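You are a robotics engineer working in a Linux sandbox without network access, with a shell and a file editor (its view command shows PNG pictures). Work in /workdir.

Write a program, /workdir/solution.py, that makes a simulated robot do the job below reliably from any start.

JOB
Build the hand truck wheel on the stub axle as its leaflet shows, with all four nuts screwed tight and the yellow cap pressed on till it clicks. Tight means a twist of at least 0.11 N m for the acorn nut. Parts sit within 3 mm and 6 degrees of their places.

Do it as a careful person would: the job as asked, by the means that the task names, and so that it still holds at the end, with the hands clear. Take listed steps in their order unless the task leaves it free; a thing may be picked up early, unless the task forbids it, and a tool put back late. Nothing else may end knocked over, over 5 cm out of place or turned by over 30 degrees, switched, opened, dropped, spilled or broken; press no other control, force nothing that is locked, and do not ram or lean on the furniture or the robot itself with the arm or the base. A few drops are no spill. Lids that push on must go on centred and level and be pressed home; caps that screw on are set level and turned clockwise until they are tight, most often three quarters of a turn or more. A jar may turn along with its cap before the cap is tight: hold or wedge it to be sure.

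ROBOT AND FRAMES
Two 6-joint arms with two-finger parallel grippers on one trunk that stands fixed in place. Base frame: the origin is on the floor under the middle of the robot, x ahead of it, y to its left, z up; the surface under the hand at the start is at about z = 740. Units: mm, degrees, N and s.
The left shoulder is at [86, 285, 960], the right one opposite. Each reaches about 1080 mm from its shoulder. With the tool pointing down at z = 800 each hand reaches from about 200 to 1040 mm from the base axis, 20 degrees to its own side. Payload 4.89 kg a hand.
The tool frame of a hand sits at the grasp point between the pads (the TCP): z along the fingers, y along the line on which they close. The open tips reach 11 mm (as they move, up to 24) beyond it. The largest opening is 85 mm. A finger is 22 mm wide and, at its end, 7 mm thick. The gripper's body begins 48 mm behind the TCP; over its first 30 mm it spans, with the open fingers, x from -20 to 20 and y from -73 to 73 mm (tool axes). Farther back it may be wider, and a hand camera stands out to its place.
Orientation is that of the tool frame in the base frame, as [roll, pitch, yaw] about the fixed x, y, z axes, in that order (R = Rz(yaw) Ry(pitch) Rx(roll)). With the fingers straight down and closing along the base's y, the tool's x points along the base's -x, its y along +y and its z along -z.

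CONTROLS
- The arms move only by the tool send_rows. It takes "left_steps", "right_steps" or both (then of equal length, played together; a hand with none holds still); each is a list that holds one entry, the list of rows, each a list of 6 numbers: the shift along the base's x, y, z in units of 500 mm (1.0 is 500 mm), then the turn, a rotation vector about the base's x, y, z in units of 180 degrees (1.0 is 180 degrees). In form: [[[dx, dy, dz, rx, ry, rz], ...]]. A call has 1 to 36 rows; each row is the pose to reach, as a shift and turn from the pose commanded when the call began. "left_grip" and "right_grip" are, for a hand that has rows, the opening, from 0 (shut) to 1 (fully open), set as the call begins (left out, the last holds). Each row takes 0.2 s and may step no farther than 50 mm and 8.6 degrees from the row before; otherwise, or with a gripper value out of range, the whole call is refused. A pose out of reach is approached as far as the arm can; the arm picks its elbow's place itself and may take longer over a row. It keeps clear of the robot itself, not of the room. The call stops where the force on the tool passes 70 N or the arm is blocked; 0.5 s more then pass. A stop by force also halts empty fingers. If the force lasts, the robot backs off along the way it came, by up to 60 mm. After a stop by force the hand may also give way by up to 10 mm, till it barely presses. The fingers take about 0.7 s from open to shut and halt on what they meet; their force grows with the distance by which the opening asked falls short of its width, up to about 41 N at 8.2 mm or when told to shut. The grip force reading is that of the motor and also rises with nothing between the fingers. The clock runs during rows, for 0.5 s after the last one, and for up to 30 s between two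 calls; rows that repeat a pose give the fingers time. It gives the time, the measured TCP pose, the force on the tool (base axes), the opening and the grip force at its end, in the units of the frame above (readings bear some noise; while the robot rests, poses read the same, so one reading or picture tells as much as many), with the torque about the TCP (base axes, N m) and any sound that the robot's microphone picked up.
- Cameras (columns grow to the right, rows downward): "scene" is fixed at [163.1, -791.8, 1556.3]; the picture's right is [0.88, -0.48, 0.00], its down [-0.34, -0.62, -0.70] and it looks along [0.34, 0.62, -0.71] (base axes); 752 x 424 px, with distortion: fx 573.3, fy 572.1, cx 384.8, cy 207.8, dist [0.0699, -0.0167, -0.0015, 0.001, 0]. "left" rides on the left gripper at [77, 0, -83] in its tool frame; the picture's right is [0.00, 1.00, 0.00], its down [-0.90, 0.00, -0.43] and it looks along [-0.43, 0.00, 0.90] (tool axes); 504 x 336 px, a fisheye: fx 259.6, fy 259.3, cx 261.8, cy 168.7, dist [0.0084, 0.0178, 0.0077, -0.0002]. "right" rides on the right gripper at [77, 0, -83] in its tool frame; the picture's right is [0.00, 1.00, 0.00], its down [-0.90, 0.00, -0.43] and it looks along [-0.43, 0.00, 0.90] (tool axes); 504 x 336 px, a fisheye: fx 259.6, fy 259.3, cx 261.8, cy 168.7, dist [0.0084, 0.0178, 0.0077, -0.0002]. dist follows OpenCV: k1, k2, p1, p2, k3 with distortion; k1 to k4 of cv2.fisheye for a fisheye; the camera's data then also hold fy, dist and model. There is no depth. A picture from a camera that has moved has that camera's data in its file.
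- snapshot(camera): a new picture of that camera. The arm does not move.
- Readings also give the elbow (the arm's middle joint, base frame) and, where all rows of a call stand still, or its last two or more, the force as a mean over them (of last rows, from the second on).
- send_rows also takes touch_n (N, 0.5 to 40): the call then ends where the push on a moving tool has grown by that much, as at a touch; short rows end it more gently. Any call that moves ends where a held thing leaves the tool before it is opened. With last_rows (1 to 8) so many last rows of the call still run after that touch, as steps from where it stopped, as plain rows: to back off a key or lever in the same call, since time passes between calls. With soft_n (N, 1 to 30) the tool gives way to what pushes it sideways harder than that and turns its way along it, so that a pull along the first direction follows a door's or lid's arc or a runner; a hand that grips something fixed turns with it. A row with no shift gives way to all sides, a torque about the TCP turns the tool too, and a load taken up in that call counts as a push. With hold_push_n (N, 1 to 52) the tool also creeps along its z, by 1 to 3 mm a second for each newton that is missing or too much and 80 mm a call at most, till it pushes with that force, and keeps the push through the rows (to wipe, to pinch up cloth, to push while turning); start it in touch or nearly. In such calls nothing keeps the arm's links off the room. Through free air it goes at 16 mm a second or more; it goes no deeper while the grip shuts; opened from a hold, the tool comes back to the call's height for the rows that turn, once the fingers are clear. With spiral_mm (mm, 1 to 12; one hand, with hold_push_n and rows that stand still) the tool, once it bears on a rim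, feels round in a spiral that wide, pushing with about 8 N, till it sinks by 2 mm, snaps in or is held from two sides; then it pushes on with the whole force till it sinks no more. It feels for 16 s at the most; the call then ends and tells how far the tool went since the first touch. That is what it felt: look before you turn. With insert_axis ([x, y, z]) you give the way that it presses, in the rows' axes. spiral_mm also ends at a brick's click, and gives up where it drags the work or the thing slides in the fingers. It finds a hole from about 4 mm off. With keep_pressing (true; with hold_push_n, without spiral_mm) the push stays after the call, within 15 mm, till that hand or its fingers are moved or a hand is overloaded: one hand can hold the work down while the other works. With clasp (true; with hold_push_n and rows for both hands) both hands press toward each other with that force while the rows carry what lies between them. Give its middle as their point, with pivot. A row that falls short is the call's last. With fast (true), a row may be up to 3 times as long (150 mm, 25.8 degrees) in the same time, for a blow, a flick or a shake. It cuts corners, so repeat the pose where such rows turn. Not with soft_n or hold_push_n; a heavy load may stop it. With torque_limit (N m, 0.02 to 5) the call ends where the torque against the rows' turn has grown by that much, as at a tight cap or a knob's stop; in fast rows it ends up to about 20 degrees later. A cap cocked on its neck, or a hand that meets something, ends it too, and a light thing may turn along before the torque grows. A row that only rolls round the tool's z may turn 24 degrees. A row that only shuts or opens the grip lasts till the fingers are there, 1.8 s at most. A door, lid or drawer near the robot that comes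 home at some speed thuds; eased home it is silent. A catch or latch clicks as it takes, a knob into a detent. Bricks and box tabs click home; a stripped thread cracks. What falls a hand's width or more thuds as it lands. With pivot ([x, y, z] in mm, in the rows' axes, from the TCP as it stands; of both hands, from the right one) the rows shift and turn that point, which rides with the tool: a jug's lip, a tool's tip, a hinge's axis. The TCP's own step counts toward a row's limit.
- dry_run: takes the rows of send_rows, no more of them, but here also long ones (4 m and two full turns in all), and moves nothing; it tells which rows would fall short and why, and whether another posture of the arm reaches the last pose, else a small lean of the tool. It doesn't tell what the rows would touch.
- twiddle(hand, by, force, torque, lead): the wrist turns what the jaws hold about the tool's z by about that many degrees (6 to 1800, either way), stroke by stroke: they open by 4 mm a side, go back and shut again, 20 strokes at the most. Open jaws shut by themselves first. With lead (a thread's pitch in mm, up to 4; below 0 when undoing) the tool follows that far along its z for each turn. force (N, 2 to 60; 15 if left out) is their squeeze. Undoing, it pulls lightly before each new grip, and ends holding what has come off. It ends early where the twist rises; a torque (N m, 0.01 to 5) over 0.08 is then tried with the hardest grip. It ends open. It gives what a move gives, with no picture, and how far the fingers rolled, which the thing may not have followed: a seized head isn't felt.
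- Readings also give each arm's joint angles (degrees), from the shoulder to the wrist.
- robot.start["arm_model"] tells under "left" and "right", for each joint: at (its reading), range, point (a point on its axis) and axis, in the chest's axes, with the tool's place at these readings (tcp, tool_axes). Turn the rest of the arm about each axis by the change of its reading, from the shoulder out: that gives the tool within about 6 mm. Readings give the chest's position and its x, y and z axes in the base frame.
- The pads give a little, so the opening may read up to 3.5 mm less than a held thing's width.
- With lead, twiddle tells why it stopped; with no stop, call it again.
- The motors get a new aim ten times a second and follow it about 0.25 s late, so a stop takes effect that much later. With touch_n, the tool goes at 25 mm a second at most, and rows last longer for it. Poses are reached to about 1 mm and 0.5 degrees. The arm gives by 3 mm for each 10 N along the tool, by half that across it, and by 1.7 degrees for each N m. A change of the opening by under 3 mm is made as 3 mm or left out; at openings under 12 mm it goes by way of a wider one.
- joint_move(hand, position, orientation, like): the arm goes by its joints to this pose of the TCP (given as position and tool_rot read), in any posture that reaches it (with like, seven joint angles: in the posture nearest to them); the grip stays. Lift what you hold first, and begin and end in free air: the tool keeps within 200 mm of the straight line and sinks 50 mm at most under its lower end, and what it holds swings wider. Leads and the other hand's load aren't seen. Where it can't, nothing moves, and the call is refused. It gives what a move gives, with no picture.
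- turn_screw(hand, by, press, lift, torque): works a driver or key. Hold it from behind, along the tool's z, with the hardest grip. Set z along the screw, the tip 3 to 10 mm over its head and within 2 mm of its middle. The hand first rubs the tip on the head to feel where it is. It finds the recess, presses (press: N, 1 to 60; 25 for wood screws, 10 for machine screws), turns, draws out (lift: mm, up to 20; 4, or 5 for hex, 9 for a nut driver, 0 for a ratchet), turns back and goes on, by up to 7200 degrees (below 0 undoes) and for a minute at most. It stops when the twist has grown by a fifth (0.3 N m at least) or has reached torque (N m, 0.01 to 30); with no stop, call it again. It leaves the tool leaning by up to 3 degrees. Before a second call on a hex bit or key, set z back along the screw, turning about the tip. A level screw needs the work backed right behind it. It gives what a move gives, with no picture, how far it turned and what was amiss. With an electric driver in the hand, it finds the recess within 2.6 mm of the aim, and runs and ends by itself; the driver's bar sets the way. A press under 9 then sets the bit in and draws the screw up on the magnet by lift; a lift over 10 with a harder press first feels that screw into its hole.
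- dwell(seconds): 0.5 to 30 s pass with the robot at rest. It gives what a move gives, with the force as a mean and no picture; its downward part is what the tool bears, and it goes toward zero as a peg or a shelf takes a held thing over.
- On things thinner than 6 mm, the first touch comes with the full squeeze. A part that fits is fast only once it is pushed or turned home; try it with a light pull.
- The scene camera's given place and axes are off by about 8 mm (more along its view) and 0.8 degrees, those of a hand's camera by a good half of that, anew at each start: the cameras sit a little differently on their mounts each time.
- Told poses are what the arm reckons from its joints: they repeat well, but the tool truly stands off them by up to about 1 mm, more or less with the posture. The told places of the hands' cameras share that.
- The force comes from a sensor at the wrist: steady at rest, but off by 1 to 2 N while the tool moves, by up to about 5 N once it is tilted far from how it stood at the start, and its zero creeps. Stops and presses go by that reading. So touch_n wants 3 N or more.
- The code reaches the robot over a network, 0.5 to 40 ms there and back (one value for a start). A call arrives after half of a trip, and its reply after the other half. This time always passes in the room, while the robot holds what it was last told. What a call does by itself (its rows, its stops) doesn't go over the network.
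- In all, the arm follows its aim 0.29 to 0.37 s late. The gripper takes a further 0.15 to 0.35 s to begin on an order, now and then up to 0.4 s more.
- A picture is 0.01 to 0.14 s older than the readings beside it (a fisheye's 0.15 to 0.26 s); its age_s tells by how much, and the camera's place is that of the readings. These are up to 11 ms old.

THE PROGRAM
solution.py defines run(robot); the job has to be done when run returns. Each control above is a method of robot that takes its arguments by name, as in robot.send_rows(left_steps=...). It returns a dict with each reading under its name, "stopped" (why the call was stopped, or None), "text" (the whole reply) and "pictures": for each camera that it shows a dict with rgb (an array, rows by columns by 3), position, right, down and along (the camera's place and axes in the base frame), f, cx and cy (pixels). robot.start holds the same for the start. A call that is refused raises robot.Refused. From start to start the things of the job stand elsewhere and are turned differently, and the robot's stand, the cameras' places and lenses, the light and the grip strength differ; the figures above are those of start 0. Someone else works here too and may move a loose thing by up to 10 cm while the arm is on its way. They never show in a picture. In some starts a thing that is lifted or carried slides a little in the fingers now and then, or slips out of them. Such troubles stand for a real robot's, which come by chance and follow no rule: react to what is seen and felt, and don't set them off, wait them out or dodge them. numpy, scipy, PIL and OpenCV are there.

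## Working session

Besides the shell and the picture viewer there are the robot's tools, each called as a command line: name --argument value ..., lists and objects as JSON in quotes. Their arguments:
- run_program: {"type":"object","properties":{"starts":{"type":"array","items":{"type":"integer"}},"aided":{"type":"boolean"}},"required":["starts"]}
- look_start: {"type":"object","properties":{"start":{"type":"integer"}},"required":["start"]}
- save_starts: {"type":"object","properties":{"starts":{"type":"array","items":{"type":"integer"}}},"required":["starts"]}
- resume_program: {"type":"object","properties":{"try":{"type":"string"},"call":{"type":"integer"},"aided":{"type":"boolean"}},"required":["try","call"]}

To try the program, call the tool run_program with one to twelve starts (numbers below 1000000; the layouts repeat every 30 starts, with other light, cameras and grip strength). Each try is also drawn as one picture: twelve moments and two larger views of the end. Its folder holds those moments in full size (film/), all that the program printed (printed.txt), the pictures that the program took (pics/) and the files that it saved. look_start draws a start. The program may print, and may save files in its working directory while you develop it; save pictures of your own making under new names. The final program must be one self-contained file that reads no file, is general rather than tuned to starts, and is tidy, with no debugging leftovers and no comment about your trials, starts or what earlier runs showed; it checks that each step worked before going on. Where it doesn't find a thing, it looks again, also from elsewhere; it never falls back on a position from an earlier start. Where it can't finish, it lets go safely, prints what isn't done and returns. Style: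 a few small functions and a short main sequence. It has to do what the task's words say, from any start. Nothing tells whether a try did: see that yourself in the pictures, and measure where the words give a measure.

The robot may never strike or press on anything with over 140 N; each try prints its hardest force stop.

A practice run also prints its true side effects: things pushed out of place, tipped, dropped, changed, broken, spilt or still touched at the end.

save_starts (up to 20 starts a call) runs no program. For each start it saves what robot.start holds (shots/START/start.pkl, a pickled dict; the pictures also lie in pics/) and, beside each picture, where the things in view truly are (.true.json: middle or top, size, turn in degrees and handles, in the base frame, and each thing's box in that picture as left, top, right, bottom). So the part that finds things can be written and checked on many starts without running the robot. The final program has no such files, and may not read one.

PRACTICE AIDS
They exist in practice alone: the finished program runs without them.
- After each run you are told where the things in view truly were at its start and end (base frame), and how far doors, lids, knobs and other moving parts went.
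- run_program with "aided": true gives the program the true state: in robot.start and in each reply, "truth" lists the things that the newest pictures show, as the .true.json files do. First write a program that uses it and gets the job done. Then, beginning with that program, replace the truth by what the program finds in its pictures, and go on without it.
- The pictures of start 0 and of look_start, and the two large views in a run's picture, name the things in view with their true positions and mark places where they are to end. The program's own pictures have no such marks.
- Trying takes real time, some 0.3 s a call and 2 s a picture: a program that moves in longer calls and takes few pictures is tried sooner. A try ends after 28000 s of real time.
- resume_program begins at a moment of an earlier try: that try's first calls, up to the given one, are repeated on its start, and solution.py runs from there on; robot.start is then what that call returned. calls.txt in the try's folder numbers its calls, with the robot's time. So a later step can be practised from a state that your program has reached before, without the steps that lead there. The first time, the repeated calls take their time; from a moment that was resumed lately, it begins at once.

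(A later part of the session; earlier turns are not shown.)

```bash
cd /workdir; wc -l src/*.py; cat src/a_base.py src/b_shapes.py
```

```text
   58 src/a_base.py
  142 src/b_shapes.py
  227 src/c_view.py
  131 src/d_table.py
  199 src/e_arm.py
  267 src/f_cell.py
  139 src/g_job.py
 1163 total
"""Builds the hand truck wheel on its stub axle, in the leaflet's order.

Lengths are mm, angles degrees. A pose is a point and a rotation matrix; a part's point is the
middle of its foot and its z is its axis.
"""
from contextlib import suppress
from dataclasses import dataclass
from itertools import product

import cv2
import numpy as np
from scipy.spatial.distance import cdist
from scipy.spatial.transform import Rotation

X, Y, Z = np.eye(3)
TABLE = 740.


class Trouble(Exception):
    """A step did not work."""


class Unreachable(Trouble):
    """The arm cannot take a way; it has not moved."""


class Dropped(Trouble):
    """A part left the fingers; the second argument tells which and where."""


def unit(v):
    return v / (np.linalg.norm(v, axis=-1, keepdims=True) + 1e-12)


def turn(axis, degrees=1.):
    return Rotation.from_rotvec(np.multiply(axis, degrees), degrees=True).as_matrix()


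def turn_between(start, end):
    return Rotation.from_matrix(end @ start.T).as_rotvec(degrees=True)


def heading(v):
    return np.degrees(np.arctan2(v[1], v[0]))


def tilt(R):
    return np.degrees(np.arccos(np.clip(R[2, 2], -1, 1)))


def down(yaw=0., lean=0.):
    """Tool pointing down with its camera behind, the tips leaning forward, turned by yaw."""
    return turn(Z, yaw) @ turn(Y, 180 - lean)


def tip_reach(gap):
    return np.interp(gap, [15, 25, 35, 50, 70, 85], [24.1, 23.9, 23.2, 20.8, 16.2, 10.8])


# ---------------------------------------------------------------- the parts' shapes

class Lathe:
    """A body turned from a profile of (radius, height) corners, as a mesh of edges."""

    def __init__(self, profile, sides=36, at=(0, 0, 0), stretch=1.):
        self.profile, self.at = np.array(profile, float), np.array(at, float)
        r, z = self.profile.T[:, :, None]
        angle = np.radians(90 + (np.arange(sides) + .5) * 360 / sides)
        grid = np.stack([r * np.cos(angle), r * np.sin(angle) * stretch, z + 0 * angle], -1) + at
        around, along = np.roll(grid, -1, 1) - grid, np.diff(grid, axis=0)
        faces = unit(np.cross(around[:-1] + around[1:], along))
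        ring_faces = np.concatenate([faces[:1], faces, faces[-1:]])
        edges = [(grid, around, ring_faces[:-1], ring_faces[1:]),
                 (grid[:-1], along, np.roll(faces, 1, 1), faces)]
        start, run, left, right = (np.concatenate([a.reshape(-1, 3) for a in both])
                                   for both in zip(*edges))
        pieces = np.ceil(np.linalg.norm(run, axis=1) / (2 + r.max() / 10)).astype(int)
        edge = np.repeat(np.arange(len(run)), pieces)
        share = np.concatenate([(np.arange(n) + .5) / n for n in pieces if n])
        self.points = start[edge] + share[:, None] * run[edge]
        self.runs, self.faces = run[edge] / pieces[edge, None], np.stack([left[edge], right[edge]])
        self.sharp = (left * right).sum(1)[edge] < .75
        self.section = cv2.fillPoly(np.zeros((440, 440), np.uint8), [np.int32(self.profile * 4)], 1)
        self.section = cv2.erode(self.section, np.ones((3, 3))) * (sides > 4)

    def contour(self, eye):
        """Points and runs of the creases and outlines that face the eye."""
        front = ((eye - self.points) * self.faces).sum(2) > 0
        shown = (front[0] != front[1]) | (front[0] & self.sharp)
        return self.points[shown], self.runs[shown]

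    def holds(self, points):
        x, y, z = np.moveaxis(points - self.at, -1, 0) * 4
        return self.section[np.clip(z, -1, 439).astype(int), np.minimum(np.hypot(x, y), 439).astype(int)] > 0


def tube(inner, outer, low, high):
    return Lathe([(inner, low), (outer, low), (outer, high), (inner, high), (inner, low)])


def arc(r, z, wide, high, degrees):
    return [(r + wide * np.cos(a), z + high * np.sin(a)) for a in np.radians(degrees)]


def contour(bodies, eye):
    """What the eye sees of several bodies' contours, in their own frame."""
    points, runs = map(np.concatenate, zip(*(body.contour(eye) for body in bodies)))
    rays = points + unit(eye - points) * np.geomspace(1.5, 60, 10)[:, None, None]
    seen = ~np.any([body.holds(rays).any(0) for body in bodies], 0)
    return points[seen], runs[seen]


@dataclass(frozen=True)
class Part:
    colour: int
    radius: float
    height: float
    width: float        # of the place where it is gripped
    tips: float         # height of the finger tips over its foot in that grip
    bodies: list
    hole: float = 0.    # radius within which its colour does not show from above
    wall: float = 0.    # distance of the grip from its axis
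    studs: bool = False
    two_sided: bool = False

    @property
    def large(self):
        return self.radius > 50


RED, BLUE, YELLOW, DARK, GREY = range(5)
STUDS = [turn(Z, angle) @ X * 38 for angle in (45, 135, 225, 315)]
AXLE_HEIGHT = 98
WHEEL_ROOM = 180        # how far from the axle a loose part has to be for the hand to get at it later
STAND = [Lathe([(0, 0), (70.7, 0), (70.7, 7.5), (0, 7.5)], 4, stretch=1.4),
         Lathe([(15, 7.5), (15, 13), (7.7, 13)]),
         Lathe([(0, 14), (7.7, 14), (7.7, 95), (6, AXLE_HEIGHT), (0, AXLE_HEIGHT)])]
PARTS = {
    'collar': Part(DARK, 13, 16, 26, 4, [tube(8.4, 12.85, 1.1, 15.2)], two_sided=True),
    'washer': Part(GREY, 16, 3, 32, -2.5, [tube(8.4, 16.1, 2.5, 2.8)], hole=8, two_sided=True),
    'bearing': Part(BLUE, 17.5, 11, 35, 3.5, [
        Lathe([(8.6, 0), (17.3, 0), (17.3, 10), (15.3, 10), (15.3, 9.8), (10.6, 9.8), (10.6, 10),
               (8.6, 10), (8.6, 0)])], hole=8, two_sided=True),
    'hub': Part(RED, 62.5, 53, 41, 36.5, [
        Lathe([(18, 0), (62.5, 0), (62.5, 2), (52.5, 2), (52.5, 33), (50, 35), (20, 35), (20, 46),
               (18, 46), (18, 0)], 48),
        *(Lathe([(0, 35), (4, 35), (4, 52), (0, 52)], 12, at) for at in STUDS)], studs=True),
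    'sleeve': Part(YELLOW, 11.5, 24, 23, 8, [tube(8.5, 11.4, 1.1, 22.9)], two_sided=True),
    'tire': Part(DARK, 100, 52, 47, 32, [
        Lathe([(52.6, 6), (64, 0), (84, 0), (97, 7), (98.5, 13), (98.5, 38), (97, 44), (84, 51),
               (64, 51), (52.6, 45), (52.6, 6)], 48)], hole=50, wall=76, two_sided=True),
    'rim': Part(RED, 62.5, 12, 48.5, 4, [
        Lathe([(21.5, 0), (50, 0), (62.3, 8), (62.3, 10), (50.2, 10), (50, 2), (24, 2), (24, 11),
               (21.5, 11), (21.5, 0)], 48),
        *(Lathe([(6, 2), (4.7, 2), (4.7, 0)], 12, at) for at in STUDS)], hole=21, studs=True),
    'nut': Part(GREY, 7.5, 23, 13, 3, [
        Lathe([(4.3, 8), (4.3, 0), (8, 0), (8, 1.8), (6, 1.8)], 18),
        Lathe([(0, 1.8), (7.5, 1.8), (7.5, 17.2), (0, 17.2)], 6),
        Lathe(arc(0, 17.3, 5.8, 5.7, range(0, 91, 30)), 12)]),
    'cap': Part(YELLOW, 15, 22, 30, 3, [
        Lathe([(0, 13), (8, 13), (8, 1), (15.1, 1), (15.1, 12.7),
               *arc(0, 13, 14.7, 8, range(15, 91, 15))])]),
}


@dataclass(frozen=True)
class Step:
    """One step of the leaflet; the heights are over the table."""
    kind: str
    seat: float                     # where the part's foot ends
    entry: float = AXLE_HEIGHT      # where it meets what it has to slip over
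    ledge: float = 0.               # what the finger tips cannot get below
    drive: float = 0.               # how far it is screwed or pressed to get to its seat
    stud: int = None


STEPS = [Step('collar', 14, ledge=29), Step('washer', 30), Step('bearing', 33), Step('hub', 33, 44),
         Step('sleeve', 44, ledge=79), Step('bearing', 68, ledge=79), Step('tire', 29, 66, 68),
         Step('rim', 67, 85), *(Step('nut', 69.5, 85, drive=7.5, stud=stud) for stud in (0, 2, 1, 3)),
         Step('washer', 79, ledge=79), Step('cap', 83, drive=2)]
HUB = STEPS[3]
PITCH = 1.25
SCREWED_NUTS = [Lathe([(8, 0), (8, 1.8), (7, 1.8), (7, 17.2), *arc(0, 17.3, 5.8, 5.7, range(0, 91, 30))],
                      12, at + 36.5 * Z) for at in STUDS]
TIGHT = .2                      # N m


def twins(kind):
    """The kinds that look like this one from afar, itself included."""
    return [other for other, part in PARTS.items()
            if (part.colour, part.large) == (PARTS[kind].colour, PARTS[kind].large)]


def finger_slices(gap):
    """Corners of cross-sections through one finger, from its tip to the palm, in the tool frame."""
    tip, inner = tip_reach(gap), gap / 2
    slices = [(tip, 11, inner, inner + 7), (tip - 19, 11, inner, inner + 11),
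              (tip - 38, 14, inner, inner + 17), (-48, 20, 0, .75 * inner + 41), (-78, 20, 0, 63 + inner / 4)]
    return np.array([[(x, y, z) for x in (-half, half) for y in sides] for z, half, *sides in slices])
```

```bash
cd /workdir; cat src/c_view.py src/d_table.py
```

```text
# ---------------------------------------------------------------- seeing

class View:
    """A hand camera's picture. The mount is that camera's shift and turn from its told place."""

    def __init__(self, picture, mount, tcp, tool, gap):
        self.picture, self.mount = picture, mount
        self.rgb = cv2.GaussianBlur(picture['rgb'].astype(np.float32) / 255, (0, 0), .6)
        self.lab = cv2.cvtColor(self.rgb, cv2.COLOR_RGB2Lab)
        self.told = np.column_stack([picture[axis] for axis in ('right', 'down', 'along')])
        self.colours = colour_shares(self.rgb)
        fingers = [finger_slices(gap) * [1, side, 1] @ tool.T + tcp for side in (1, -1)]
        self.clear = self.outside(np.vstack(f[i:i + 2]) for f in fingers for i in range(4))

    def camera(self):
        return self.picture['position'] + self.told @ self.mount[:3], self.told @ turn(self.mount[3:])

    def pixels(self, points):
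        eye, axes = self.camera()
        lens, ray = self.picture, (points - eye) @ axes
        off = np.hypot(ray[..., :1], ray[..., 1:2]) + 1e-9
        angle = np.arctan2(off, ray[..., 2:])
        bent = angle * np.polyval([*lens['dist'][::-1], 1], angle ** 2)
        return ray[..., :2] * bent / off * [lens['f'], lens['fy']] + [lens['cx'], lens['cy']]

    def outside(self, solids, margin=0):
        """1 where the picture shows none of the convex solids, each given by its corners."""
        mask = np.ones(self.rgb.shape[:2], np.float32)
        for corners in solids:
            cv2.fillConvexPoly(mask, cv2.convexHull(np.int32(self.pixels(corners).clip(-999, 1500))), 0)
        return cv2.erode(mask, np.ones((2 * margin + 1,) * 2))

    def edges(self, bodies, foot, R, offsets):
        """For each contour point: its weight, the edge strength at the offsets across it, and how
        far it moves that way as the part shifts and turns and as the camera shifts and turns."""
        eye, axes = self.camera()
        points, runs = contour(bodies, (eye - foot) @ R)
        points = points @ R.T + foot
        at = self.pixels(points)
        slopes = self.pixels(points[:, None] + np.eye(3)) - at[:, None]
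        run = np.einsum('ni,nij->nj', runs @ R.T, slopes)
        across = unit(run)[:, ::-1] * [1, -1]
        pull = np.einsum('nij,nj->ni', slopes, across)
        moves = np.hstack([pull, np.radians(np.cross(points - foot, pull)),
                           -pull @ axes, -np.radians(np.cross(points - eye, pull)) @ axes])
        line, half = at[:, None] + offsets[:, None] * across[:, None], max(.6, offsets[-1] / 10) * across[:, None]
        step = sample(self.lab, line + half) - sample(self.lab, line - half)
        weight = np.linalg.norm(run, axis=1) * (sample(self.clear, line[:, [0, -1]]).min(1) > .99)
        return weight, np.linalg.norm(step, axis=2) ** .5, moves


def colour_shares(rgb):
    """How red, blue, yellow, dark and grey each pixel is, judged against the table's wood."""
    r, g, b = np.moveaxis(rgb, -1, 0)
    wooden = (g > .7 * r) & (g < .95 * r) & (b > .55 * g) & (b < .86 * g) & (g > .2)
    wood = np.median(rgb[wooden], 0) if wooden.any() else np.array([.63, .54, .38])
    r, g, b = np.moveaxis(np.log((rgb + .02) / (wood + .02)), -1, 0)

    def ramp(value, low, high):
        return np.clip((value - low) / (high - low), 0, 1)

    red, blue = ramp(r - g, .35, .6), cv2.dilate(ramp(b - r, .6, .9), np.ones((2, 2)))
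    yellow = ramp(g - b, .17, .45) * (1 - red)
    dark = ramp(-g, .55, .9) * (1 - red) * (1 - blue) * (1 - yellow)
    grey = ramp(b - r, .12, .36) * (1 - blue) * (1 - ramp(-g, .7, 1.1))
    return np.dstack([red, blue, yellow, dark, grey]).astype(np.float32)


def sample(image, pixels):
    return cv2.remap(image, pixels.astype(np.float32), None, cv2.INTER_LINEAR)


def errors(shift, spin=(0, 0, 0), axes=np.eye(3)):
    """Rows of freedom for fit: likely shifts along and turns about the axes."""
    return np.kron(np.eye(2), axes.T) * np.array([*shift, *spin])[:, None]


def fit(views, bodies, foot, R, freedom, spans=(10, 6, 3, 2)):
    """Moves the bodies until their contours lie on the views' edges, searching spans pixels wide.

    Each row of freedom is one likely error: a shift and turn of the part, then of the camera's
    mount. Returns the pose, the contours' length in view and their mean edge strength."""
    freedom = np.array([[*row, *[0] * (12 - len(row))] for row in freedom if np.any(row)])
    moved, random = np.zeros(len(freedom)), np.random.default_rng(0)
    for span in spans:
        offsets = np.linspace(-span, span, 41)
        weight, strength, moves = map(np.concatenate, zip(*(v.edges(bodies, foot, R, offsets) for v in views)))
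        moves, share, prior = moves @ freedom.T, weight / (weight.sum() + 1e-9), np.eye(len(moved))
        strength -= strength.mean(1, keepdims=True) * .5

        def score(tries):
            index = np.clip(tries @ moves.T * (20 / span) + 20.5, 0, 40).astype(int)
            return strength[np.arange(len(share)), index] @ share

        best, spread = 0 * moved, np.linalg.inv(moves.T * share @ moves * len(moved) * 6 / span ** 2 + prior)
        for _ in range(4 if span > 3 else 0):
            tries = random.multivariate_normal(best, spread, 300, method='cholesky')
            elite = tries[np.argsort(score(tries) - .01 * ((moved + tries) ** 2).sum(1))[-25:]]
            best, spread = elite.mean(0), .8 * np.cov(elite.T) + .1 * spread
        for _ in range(12 if span <= 3 else 0):
            pull = np.maximum(strength, 0) ** 3 * np.exp(-(offsets - (moves @ best)[:, None]) ** 2 * 5 / span ** 2) + 1e-9
            trust = weight * pull.sum(1) ** .33 / 20
            best = np.linalg.solve(moves.T * trust @ moves + prior, moves.T @ (trust * (pull @ offsets) / pull.sum(1)) - moved)
        moved, step = moved + best, best @ freedom
        foot, R = foot + step[:3], turn(step[3:6]) @ R
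        views[0].mount += step[6:]
    return foot, R, weight.sum(), score(best[None])[0]


class Plan:
    """The views' colour shares laid on a level plane; what the hiding solids cover is left out."""
    CELL = 2.

    def __init__(self, views, middle, reach, hiding=()):
        x, y = (np.arange(-r, r + 1, self.CELL) for r in np.broadcast_to(reach, 2))
        self.points = middle + x[:, None, None] * X + y[:, None] * Y
        total, self.weight = 0, 0
        for view in views:
            pixels, rays = view.pixels(self.points), view.camera()[0] - self.points
            sharpness = (rays[..., 2] * 300 / (rays ** 2).sum(2)) ** 3
            weight = sample(view.clear * view.outside(hiding, 3), pixels) * sharpness
            total, self.weight = total + sample(view.colours, pixels) * weight[..., None], self.weight + weight
        self.seen = (self.weight > .02).astype(np.float32)
        self.colours = total / (self.weight[..., None] + 1e-9) * self.seen[..., None]

    def spots(self, part):
        """(strength, point) for each patch of the part's colour and size, the strongest first."""
        outer = part.radius * 1.15 + 4
        offsets = np.arange(-int((outer + 8) / self.CELL), int((outer + 8) / self.CELL) + 1) * self.CELL
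        distance = np.hypot(offsets, offsets[:, None])
        share = self.colours[..., part.colour]

        def mean(where, values=share):
            kernel = where / where.sum()
            return cv2.filter2D(values, -1, kernel) / np.maximum(cv2.filter2D(self.seen, -1, kernel), .6)

        strength = (mean((distance >= part.hole) & (distance <= part.radius * .93))
                    - 1.5 * mean((distance > outer) & (distance < outer + 8)))
        if part.hole:
            strength -= .5 * mean(distance < part.hole * .7, self.colours.sum(2) if part.studs else share)
        peaks = (strength > .18) & (strength == cv2.dilate(strength, np.uint8(distance < part.radius + 6)))
        return sorted(zip(strength[peaks], self.points[peaks]), key=lambda spot: -spot[0])

    def largest(self, mask, closing):
        """The points of the mask's largest patch, with gaps up to closing mm filled."""
        kernel = np.ones((int(closing / self.CELL) | 1,) * 2)
        count, labels, stats, _ = cv2.connectedComponentsWithStats(cv2.morphologyEx(np.uint8(mask), cv2.MORPH_CLOSE, kernel))
        return self.points[labels == 1 + stats[1:, cv2.CC_STAT_AREA].argmax()] if count > 1 else np.zeros((0, 3))


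def rests(part):
    """The ways that a part may lie, as (orientation, how much its tilt is in doubt)."""
    spins = (0, 30, 60) if part.studs else (0, 30) if part is PARTS['nut'] else (0,)
    tilts = [0, 90] if part.two_sided else [0, 90, 180]
    if part.radius > 1.3 * part.height:
        tilts += [20, 50]
    for slope in tilts:
        level = slope in (0, 180)
        ways = [0] if level else range(0, 180 if part.two_sided and slope == 90 else 360, 30 if slope == 90 else 60)
        for way, spin in product(ways, spins if level or not part.studs else spins[:1]):
            yield turn(Z, way) @ turn(Y, slope) @ turn(Z, spin), not level


def lowest(part, foot, R):
    """The height of the part's lowest point."""
    return foot[2] + min(R[2, 2], 0) * part.height - np.hypot(*R[:2, 2]) * part.radius


def shows_thread(views, foot, R):
    """Above 0 if a nut's dark thread shows where this pose has it, below 0 if it doesn't."""
    evidence = 0
    for view in views:
        facing = max(unit(foot - view.camera()[0]) @ R[:, 2], 0)
        light = sample(view.lab, view.pixels(foot + np.array([[*arc(0, 0, 1.5, 1.5, range(0, 360, 90)),
            *arc(0, 0, 20, 20, range(0, 360, 30))]]) @ np.array([R[:, 0], R[:, 1]])))[0, :, 0]
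        evidence += facing * np.clip(.65 - light[:4].min() / np.median(light[4:]), -.3, .3)
    return evidence


def measure(views, part, middle):
    """The best pose of the part near middle: (merit, mean edge strength, foot, R)."""
    spans = (16, 9, 5, 3, 2) if part.large else (9, 5, 3, 2)
    results = []
    for R, tilted in rests(part):
        freedom = [*errors((4, 4, 3)), [0, 0, 0, *(R[:, 2] * 10)]]
        if tilted:
            freedom += [[0, 0, 0, *(Z * 12)], [0, 0, 0, *(unit(np.cross(Z, R[:, 2])) * (3 if tilt(R) > 89 else 10))]]
        foot, R, length, mean = fit(views, part.bodies, middle - R[:, 2] * part.height / 2, R, freedom, spans)
        merit = mean * length ** .4 * (.92 if tilted else 1)
        if part is PARTS['nut']:
            merit *= 1 + shows_thread(views, foot, R)
        if lowest(part, foot, R) > TABLE - 6:
            results.append((merit, mean, foot, R))
    return max(results, key=lambda result: result[0], default=(0, 0, middle, np.eye(3)))


def spots_in_depth(views, part, middle, reach, top):
    """The part's spots at whatever height up to top they show best, the strongest first."""
    found = [spot for z in np.arange(TABLE + min(part.height, 2 * part.radius) / 2, top + part.height / 2 + 1, 6)
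             for spot in Plan(views, np.array([*middle[:2], z]), reach + part.radius * 1.2 + 12).spots(part)]
    best = []
    for strength, point in sorted(found, key=lambda spot: -spot[0]):
        if np.hypot(*(point - middle)[:2]) < reach and all(np.linalg.norm(point - p) > part.radius + 8 for _, p in best):
            best.append((strength, point))
    return best



def recognise(views, kind, near):
    """What lies near that point and looks most like this kind or its twin: (kind, foot, R) or None."""
    results = []
    for twin in twins(kind):
        for _, middle in spots_in_depth(views, PARTS[twin], near, 28, max(near[2], TABLE + 16))[:1]:
            results.append((*measure(views, PARTS[twin], middle), twin))
    _, sharpness, foot, R, kind = max(results, key=lambda result: result[0], default=[0] * 5)
    if sharpness < 1.1:
        return None
    if tilt(R) < 7:
        R = turn(Z, heading(R[:, 0]))
    elif abs(tilt(R) - 90) < 10:
        R = turn(unit(np.cross(Z, R[:, 2])), 90 - tilt(R)) @ R
    sink = lowest(PARTS[kind], foot, R) - TABLE
    if abs(sink) < 4:
        spin = errors((2, 2, 0), (0, 0, 3))
        foot, R, *_ = fit(views, PARTS[kind].bodies, foot - sink * Z, R, spin, (5, 3, 2))
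    return kind, foot, R


# ---------------------------------------------------------------- what stands on the table

def apart(a, b):
    return np.hypot(*np.subtract(a[:2], b[:2]))


@dataclass(eq=False)
class Thing:
    kind: str
    at: np.ndarray
    strength: float = 1.    # how clearly it showed
    pose: tuple = None      # known after a close look

    def overlaps(self, other):
        part, distance = PARTS[self.kind], apart(self.at, other.at)
        return abs(distance - part.wall) < part.radius - part.wall + PARTS[other.kind].radius * .6


def posts_of(kind, at, top):
    """A part as upright posts (x, y, radius, top)."""
    part, (x, y, _) = PARTS[kind], at
    if part.wall:
        return [(x + dx, y + dy, 27, top) for dx, dy in arc(0, 0, part.wall, part.wall, range(0, 360, 15))]
    return [(x, y, max(part.radius, 12) + 1, top)]


def corners_of(post):
    x, y, radius, top = post
    return np.array([(x + dx, y + dy, z) for dx, dy in arc(0, 0, radius, radius, range(0, 360, 30))
                     for z in np.linspace(TABLE, top, 3)])


class Table:
    """The axle's foot, the wheel built so far, the loose things and the other obstacles."""
    REACH = np.array([370., 540.])

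    def __init__(self, axle):
        self.axle, self.wheel, self.wheel_yaw = axle, axle, 0.
        self.things, self.mounted, self.leaflet, self.rests = [], [], [], []

    def stud(self, index):
        return self.wheel + turn(Z, self.wheel_yaw) @ STUDS[index]

    def site(self, step):
        if step.stud is not None:
            return self.stud(step.stud) + step.seat * Z
        return (self.wheel if step.kind in ('tire', 'rim') else self.axle) + step.seat * Z

    def find_wheel(self, view, nuts):
        """Measures how the wheel, which spins freely, stands; nuts tells which studs bear one."""
        def match(bodies, yaw, spans):
            return fit([view], bodies, self.site(HUB), turn(Z, yaw), errors((.6, .6, 0), (0, 0, 3)), spans)

        bare = [stud for i, stud in enumerate(PARTS['hub'].bodies[1:]) if i not in nuts]
        bodies = bare + [SCREWED_NUTS[i] for i in nuts]
        foot, R, _, sharpness = max((match(bodies, self.wheel_yaw + change, (6, 3, 2)) for change in range(-40, 41, 5)),
                                    key=lambda result: result[3])
        if sharpness < 1.1:
            raise Trouble('the studs do not show clearly')
        if bare:
            foot, R, *_ = match(bare, heading(R[:, 0]), (4, 3, 2))
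        self.wheel, self.wheel_yaw = foot - HUB.seat * Z, heading(R[:, 0])

    def find_leaflet(self, view):
        plan = Plan([view], self.axle + 300 * X, (170, 380))
        paper = plan.largest(plan.colours[..., GREY] > .6, 10)
        if len(paper) < 3000:
            raise Trouble('the leaflet is not in sight')
        ends = [paper[(paper[:, 0] + side * .4 * paper[:, 1]).argmin()] for side in (1, -1)]
        back = np.cross(unit(ends[1] - ends[0]), Z)
        self.leaflet = [(*(foot + back * depth)[:2], 14, TABLE + min(2 * depth + 10, 270))
                        for foot in np.linspace(*ends, 22) for depth in range(12, 190, 22)]

    def fixed_posts(self):
        x, y, _ = self.axle
        posts = [(x, y, 8, TABLE + AXLE_HEIGHT), *self.leaflet]
        posts += [(x + dx, y + dy, 13, TABLE + 8) for dx in range(-40, 41, 20) for dy in range(-60, 61, 20)]
        for step in self.mounted:
            top = TABLE + step.seat + PARTS[step.kind].height
            if step.kind == 'hub':
                posts += [(x, y, 63, top - 18), (x, y, 24, top - 7), *((*self.stud(i)[:2], 7, top) for i in range(4))]
            elif step.kind != 'rim':
                posts += posts_of(step.kind, self.site(step), top)
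        return posts

    def loose_posts(self, sizes=(False, True), without=None):
        return [post for t in self.things if PARTS[t.kind].large in sizes and t is not without
                for post in posts_of(t.kind, t.at, TABLE + (54 if PARTS[t.kind].large else 24))]

    def posts(self, without=None):
        """All obstacles, or all but one thing and what it lies on."""
        posts = self.fixed_posts() + self.loose_posts(without=without) + self.rests
        return np.array([post for post in posts if not (without and apart(post, without.at) < post[2] > 20)])

    def floor(self):
        """The height that clears any loose thing, wherever it may have been put."""
        return TABLE + (68 if self.loose_posts([True]) else 40)

    def add(self, thing):
        """Lists the thing in place of others of its size that were thought to be there."""
        part = PARTS[thing.kind]
        self.things = [thing] + [other for other in self.things if PARTS[other.kind].large != part.large
                                 or apart(other.at, thing.at) > part.radius * .6 + 10]

    def note(self, views, middle, reach, large):
        """Replaces the large or the small things round middle by those that the views show."""
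        middle = np.array([*middle[:2], TABLE + 11])
        hiding = self.fixed_posts() + ([] if large else self.loose_posts([True]))
        plan = Plan(views, middle, reach + (130 if large else 30), [corners_of(post) for post in hiding])

        def covered(point):
            cell = np.round((point - plan.points[0, 0])[:2] / plan.CELL).astype(int)
            return (np.all(abs(point - middle)[:2] < reach) and (large or plan.seen[tuple(cell)])
                    and np.all(abs(point - self.axle)[:2] < self.REACH))

        self.things = [t for t in self.things if PARTS[t.kind].large != large or not covered(t.at)]
        found = [Thing(kind, point, strength) for kind, part in PARTS.items() if part.large == large
                 for strength, point in plan.spots(part) if covered(point)]
        for thing in sorted(found, key=lambda t: -t.strength):
            if not any(other.overlaps(thing) for other in self.things if PARTS[other.kind].large >= large):
                self.things.append(thing)

    def free_spots(self, part, near):
        """Points of the table with room round the part and off the wheel's place, the nearest first."""
        grid = [self.axle + (dx, dy, 0) for dx in range(-210, 261, 25) for dy in range(-450, 451, 25)]
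        posts = self.posts()
        return sorted((spot for spot in grid if apart(spot, self.axle) > WHEEL_ROOM + 10 + part.radius
                       and (np.hypot(*(posts[:, :2] - spot[:2]).T) - posts[:, 2]).min() > part.radius + 30),
                      key=lambda spot: apart(spot, near))
```

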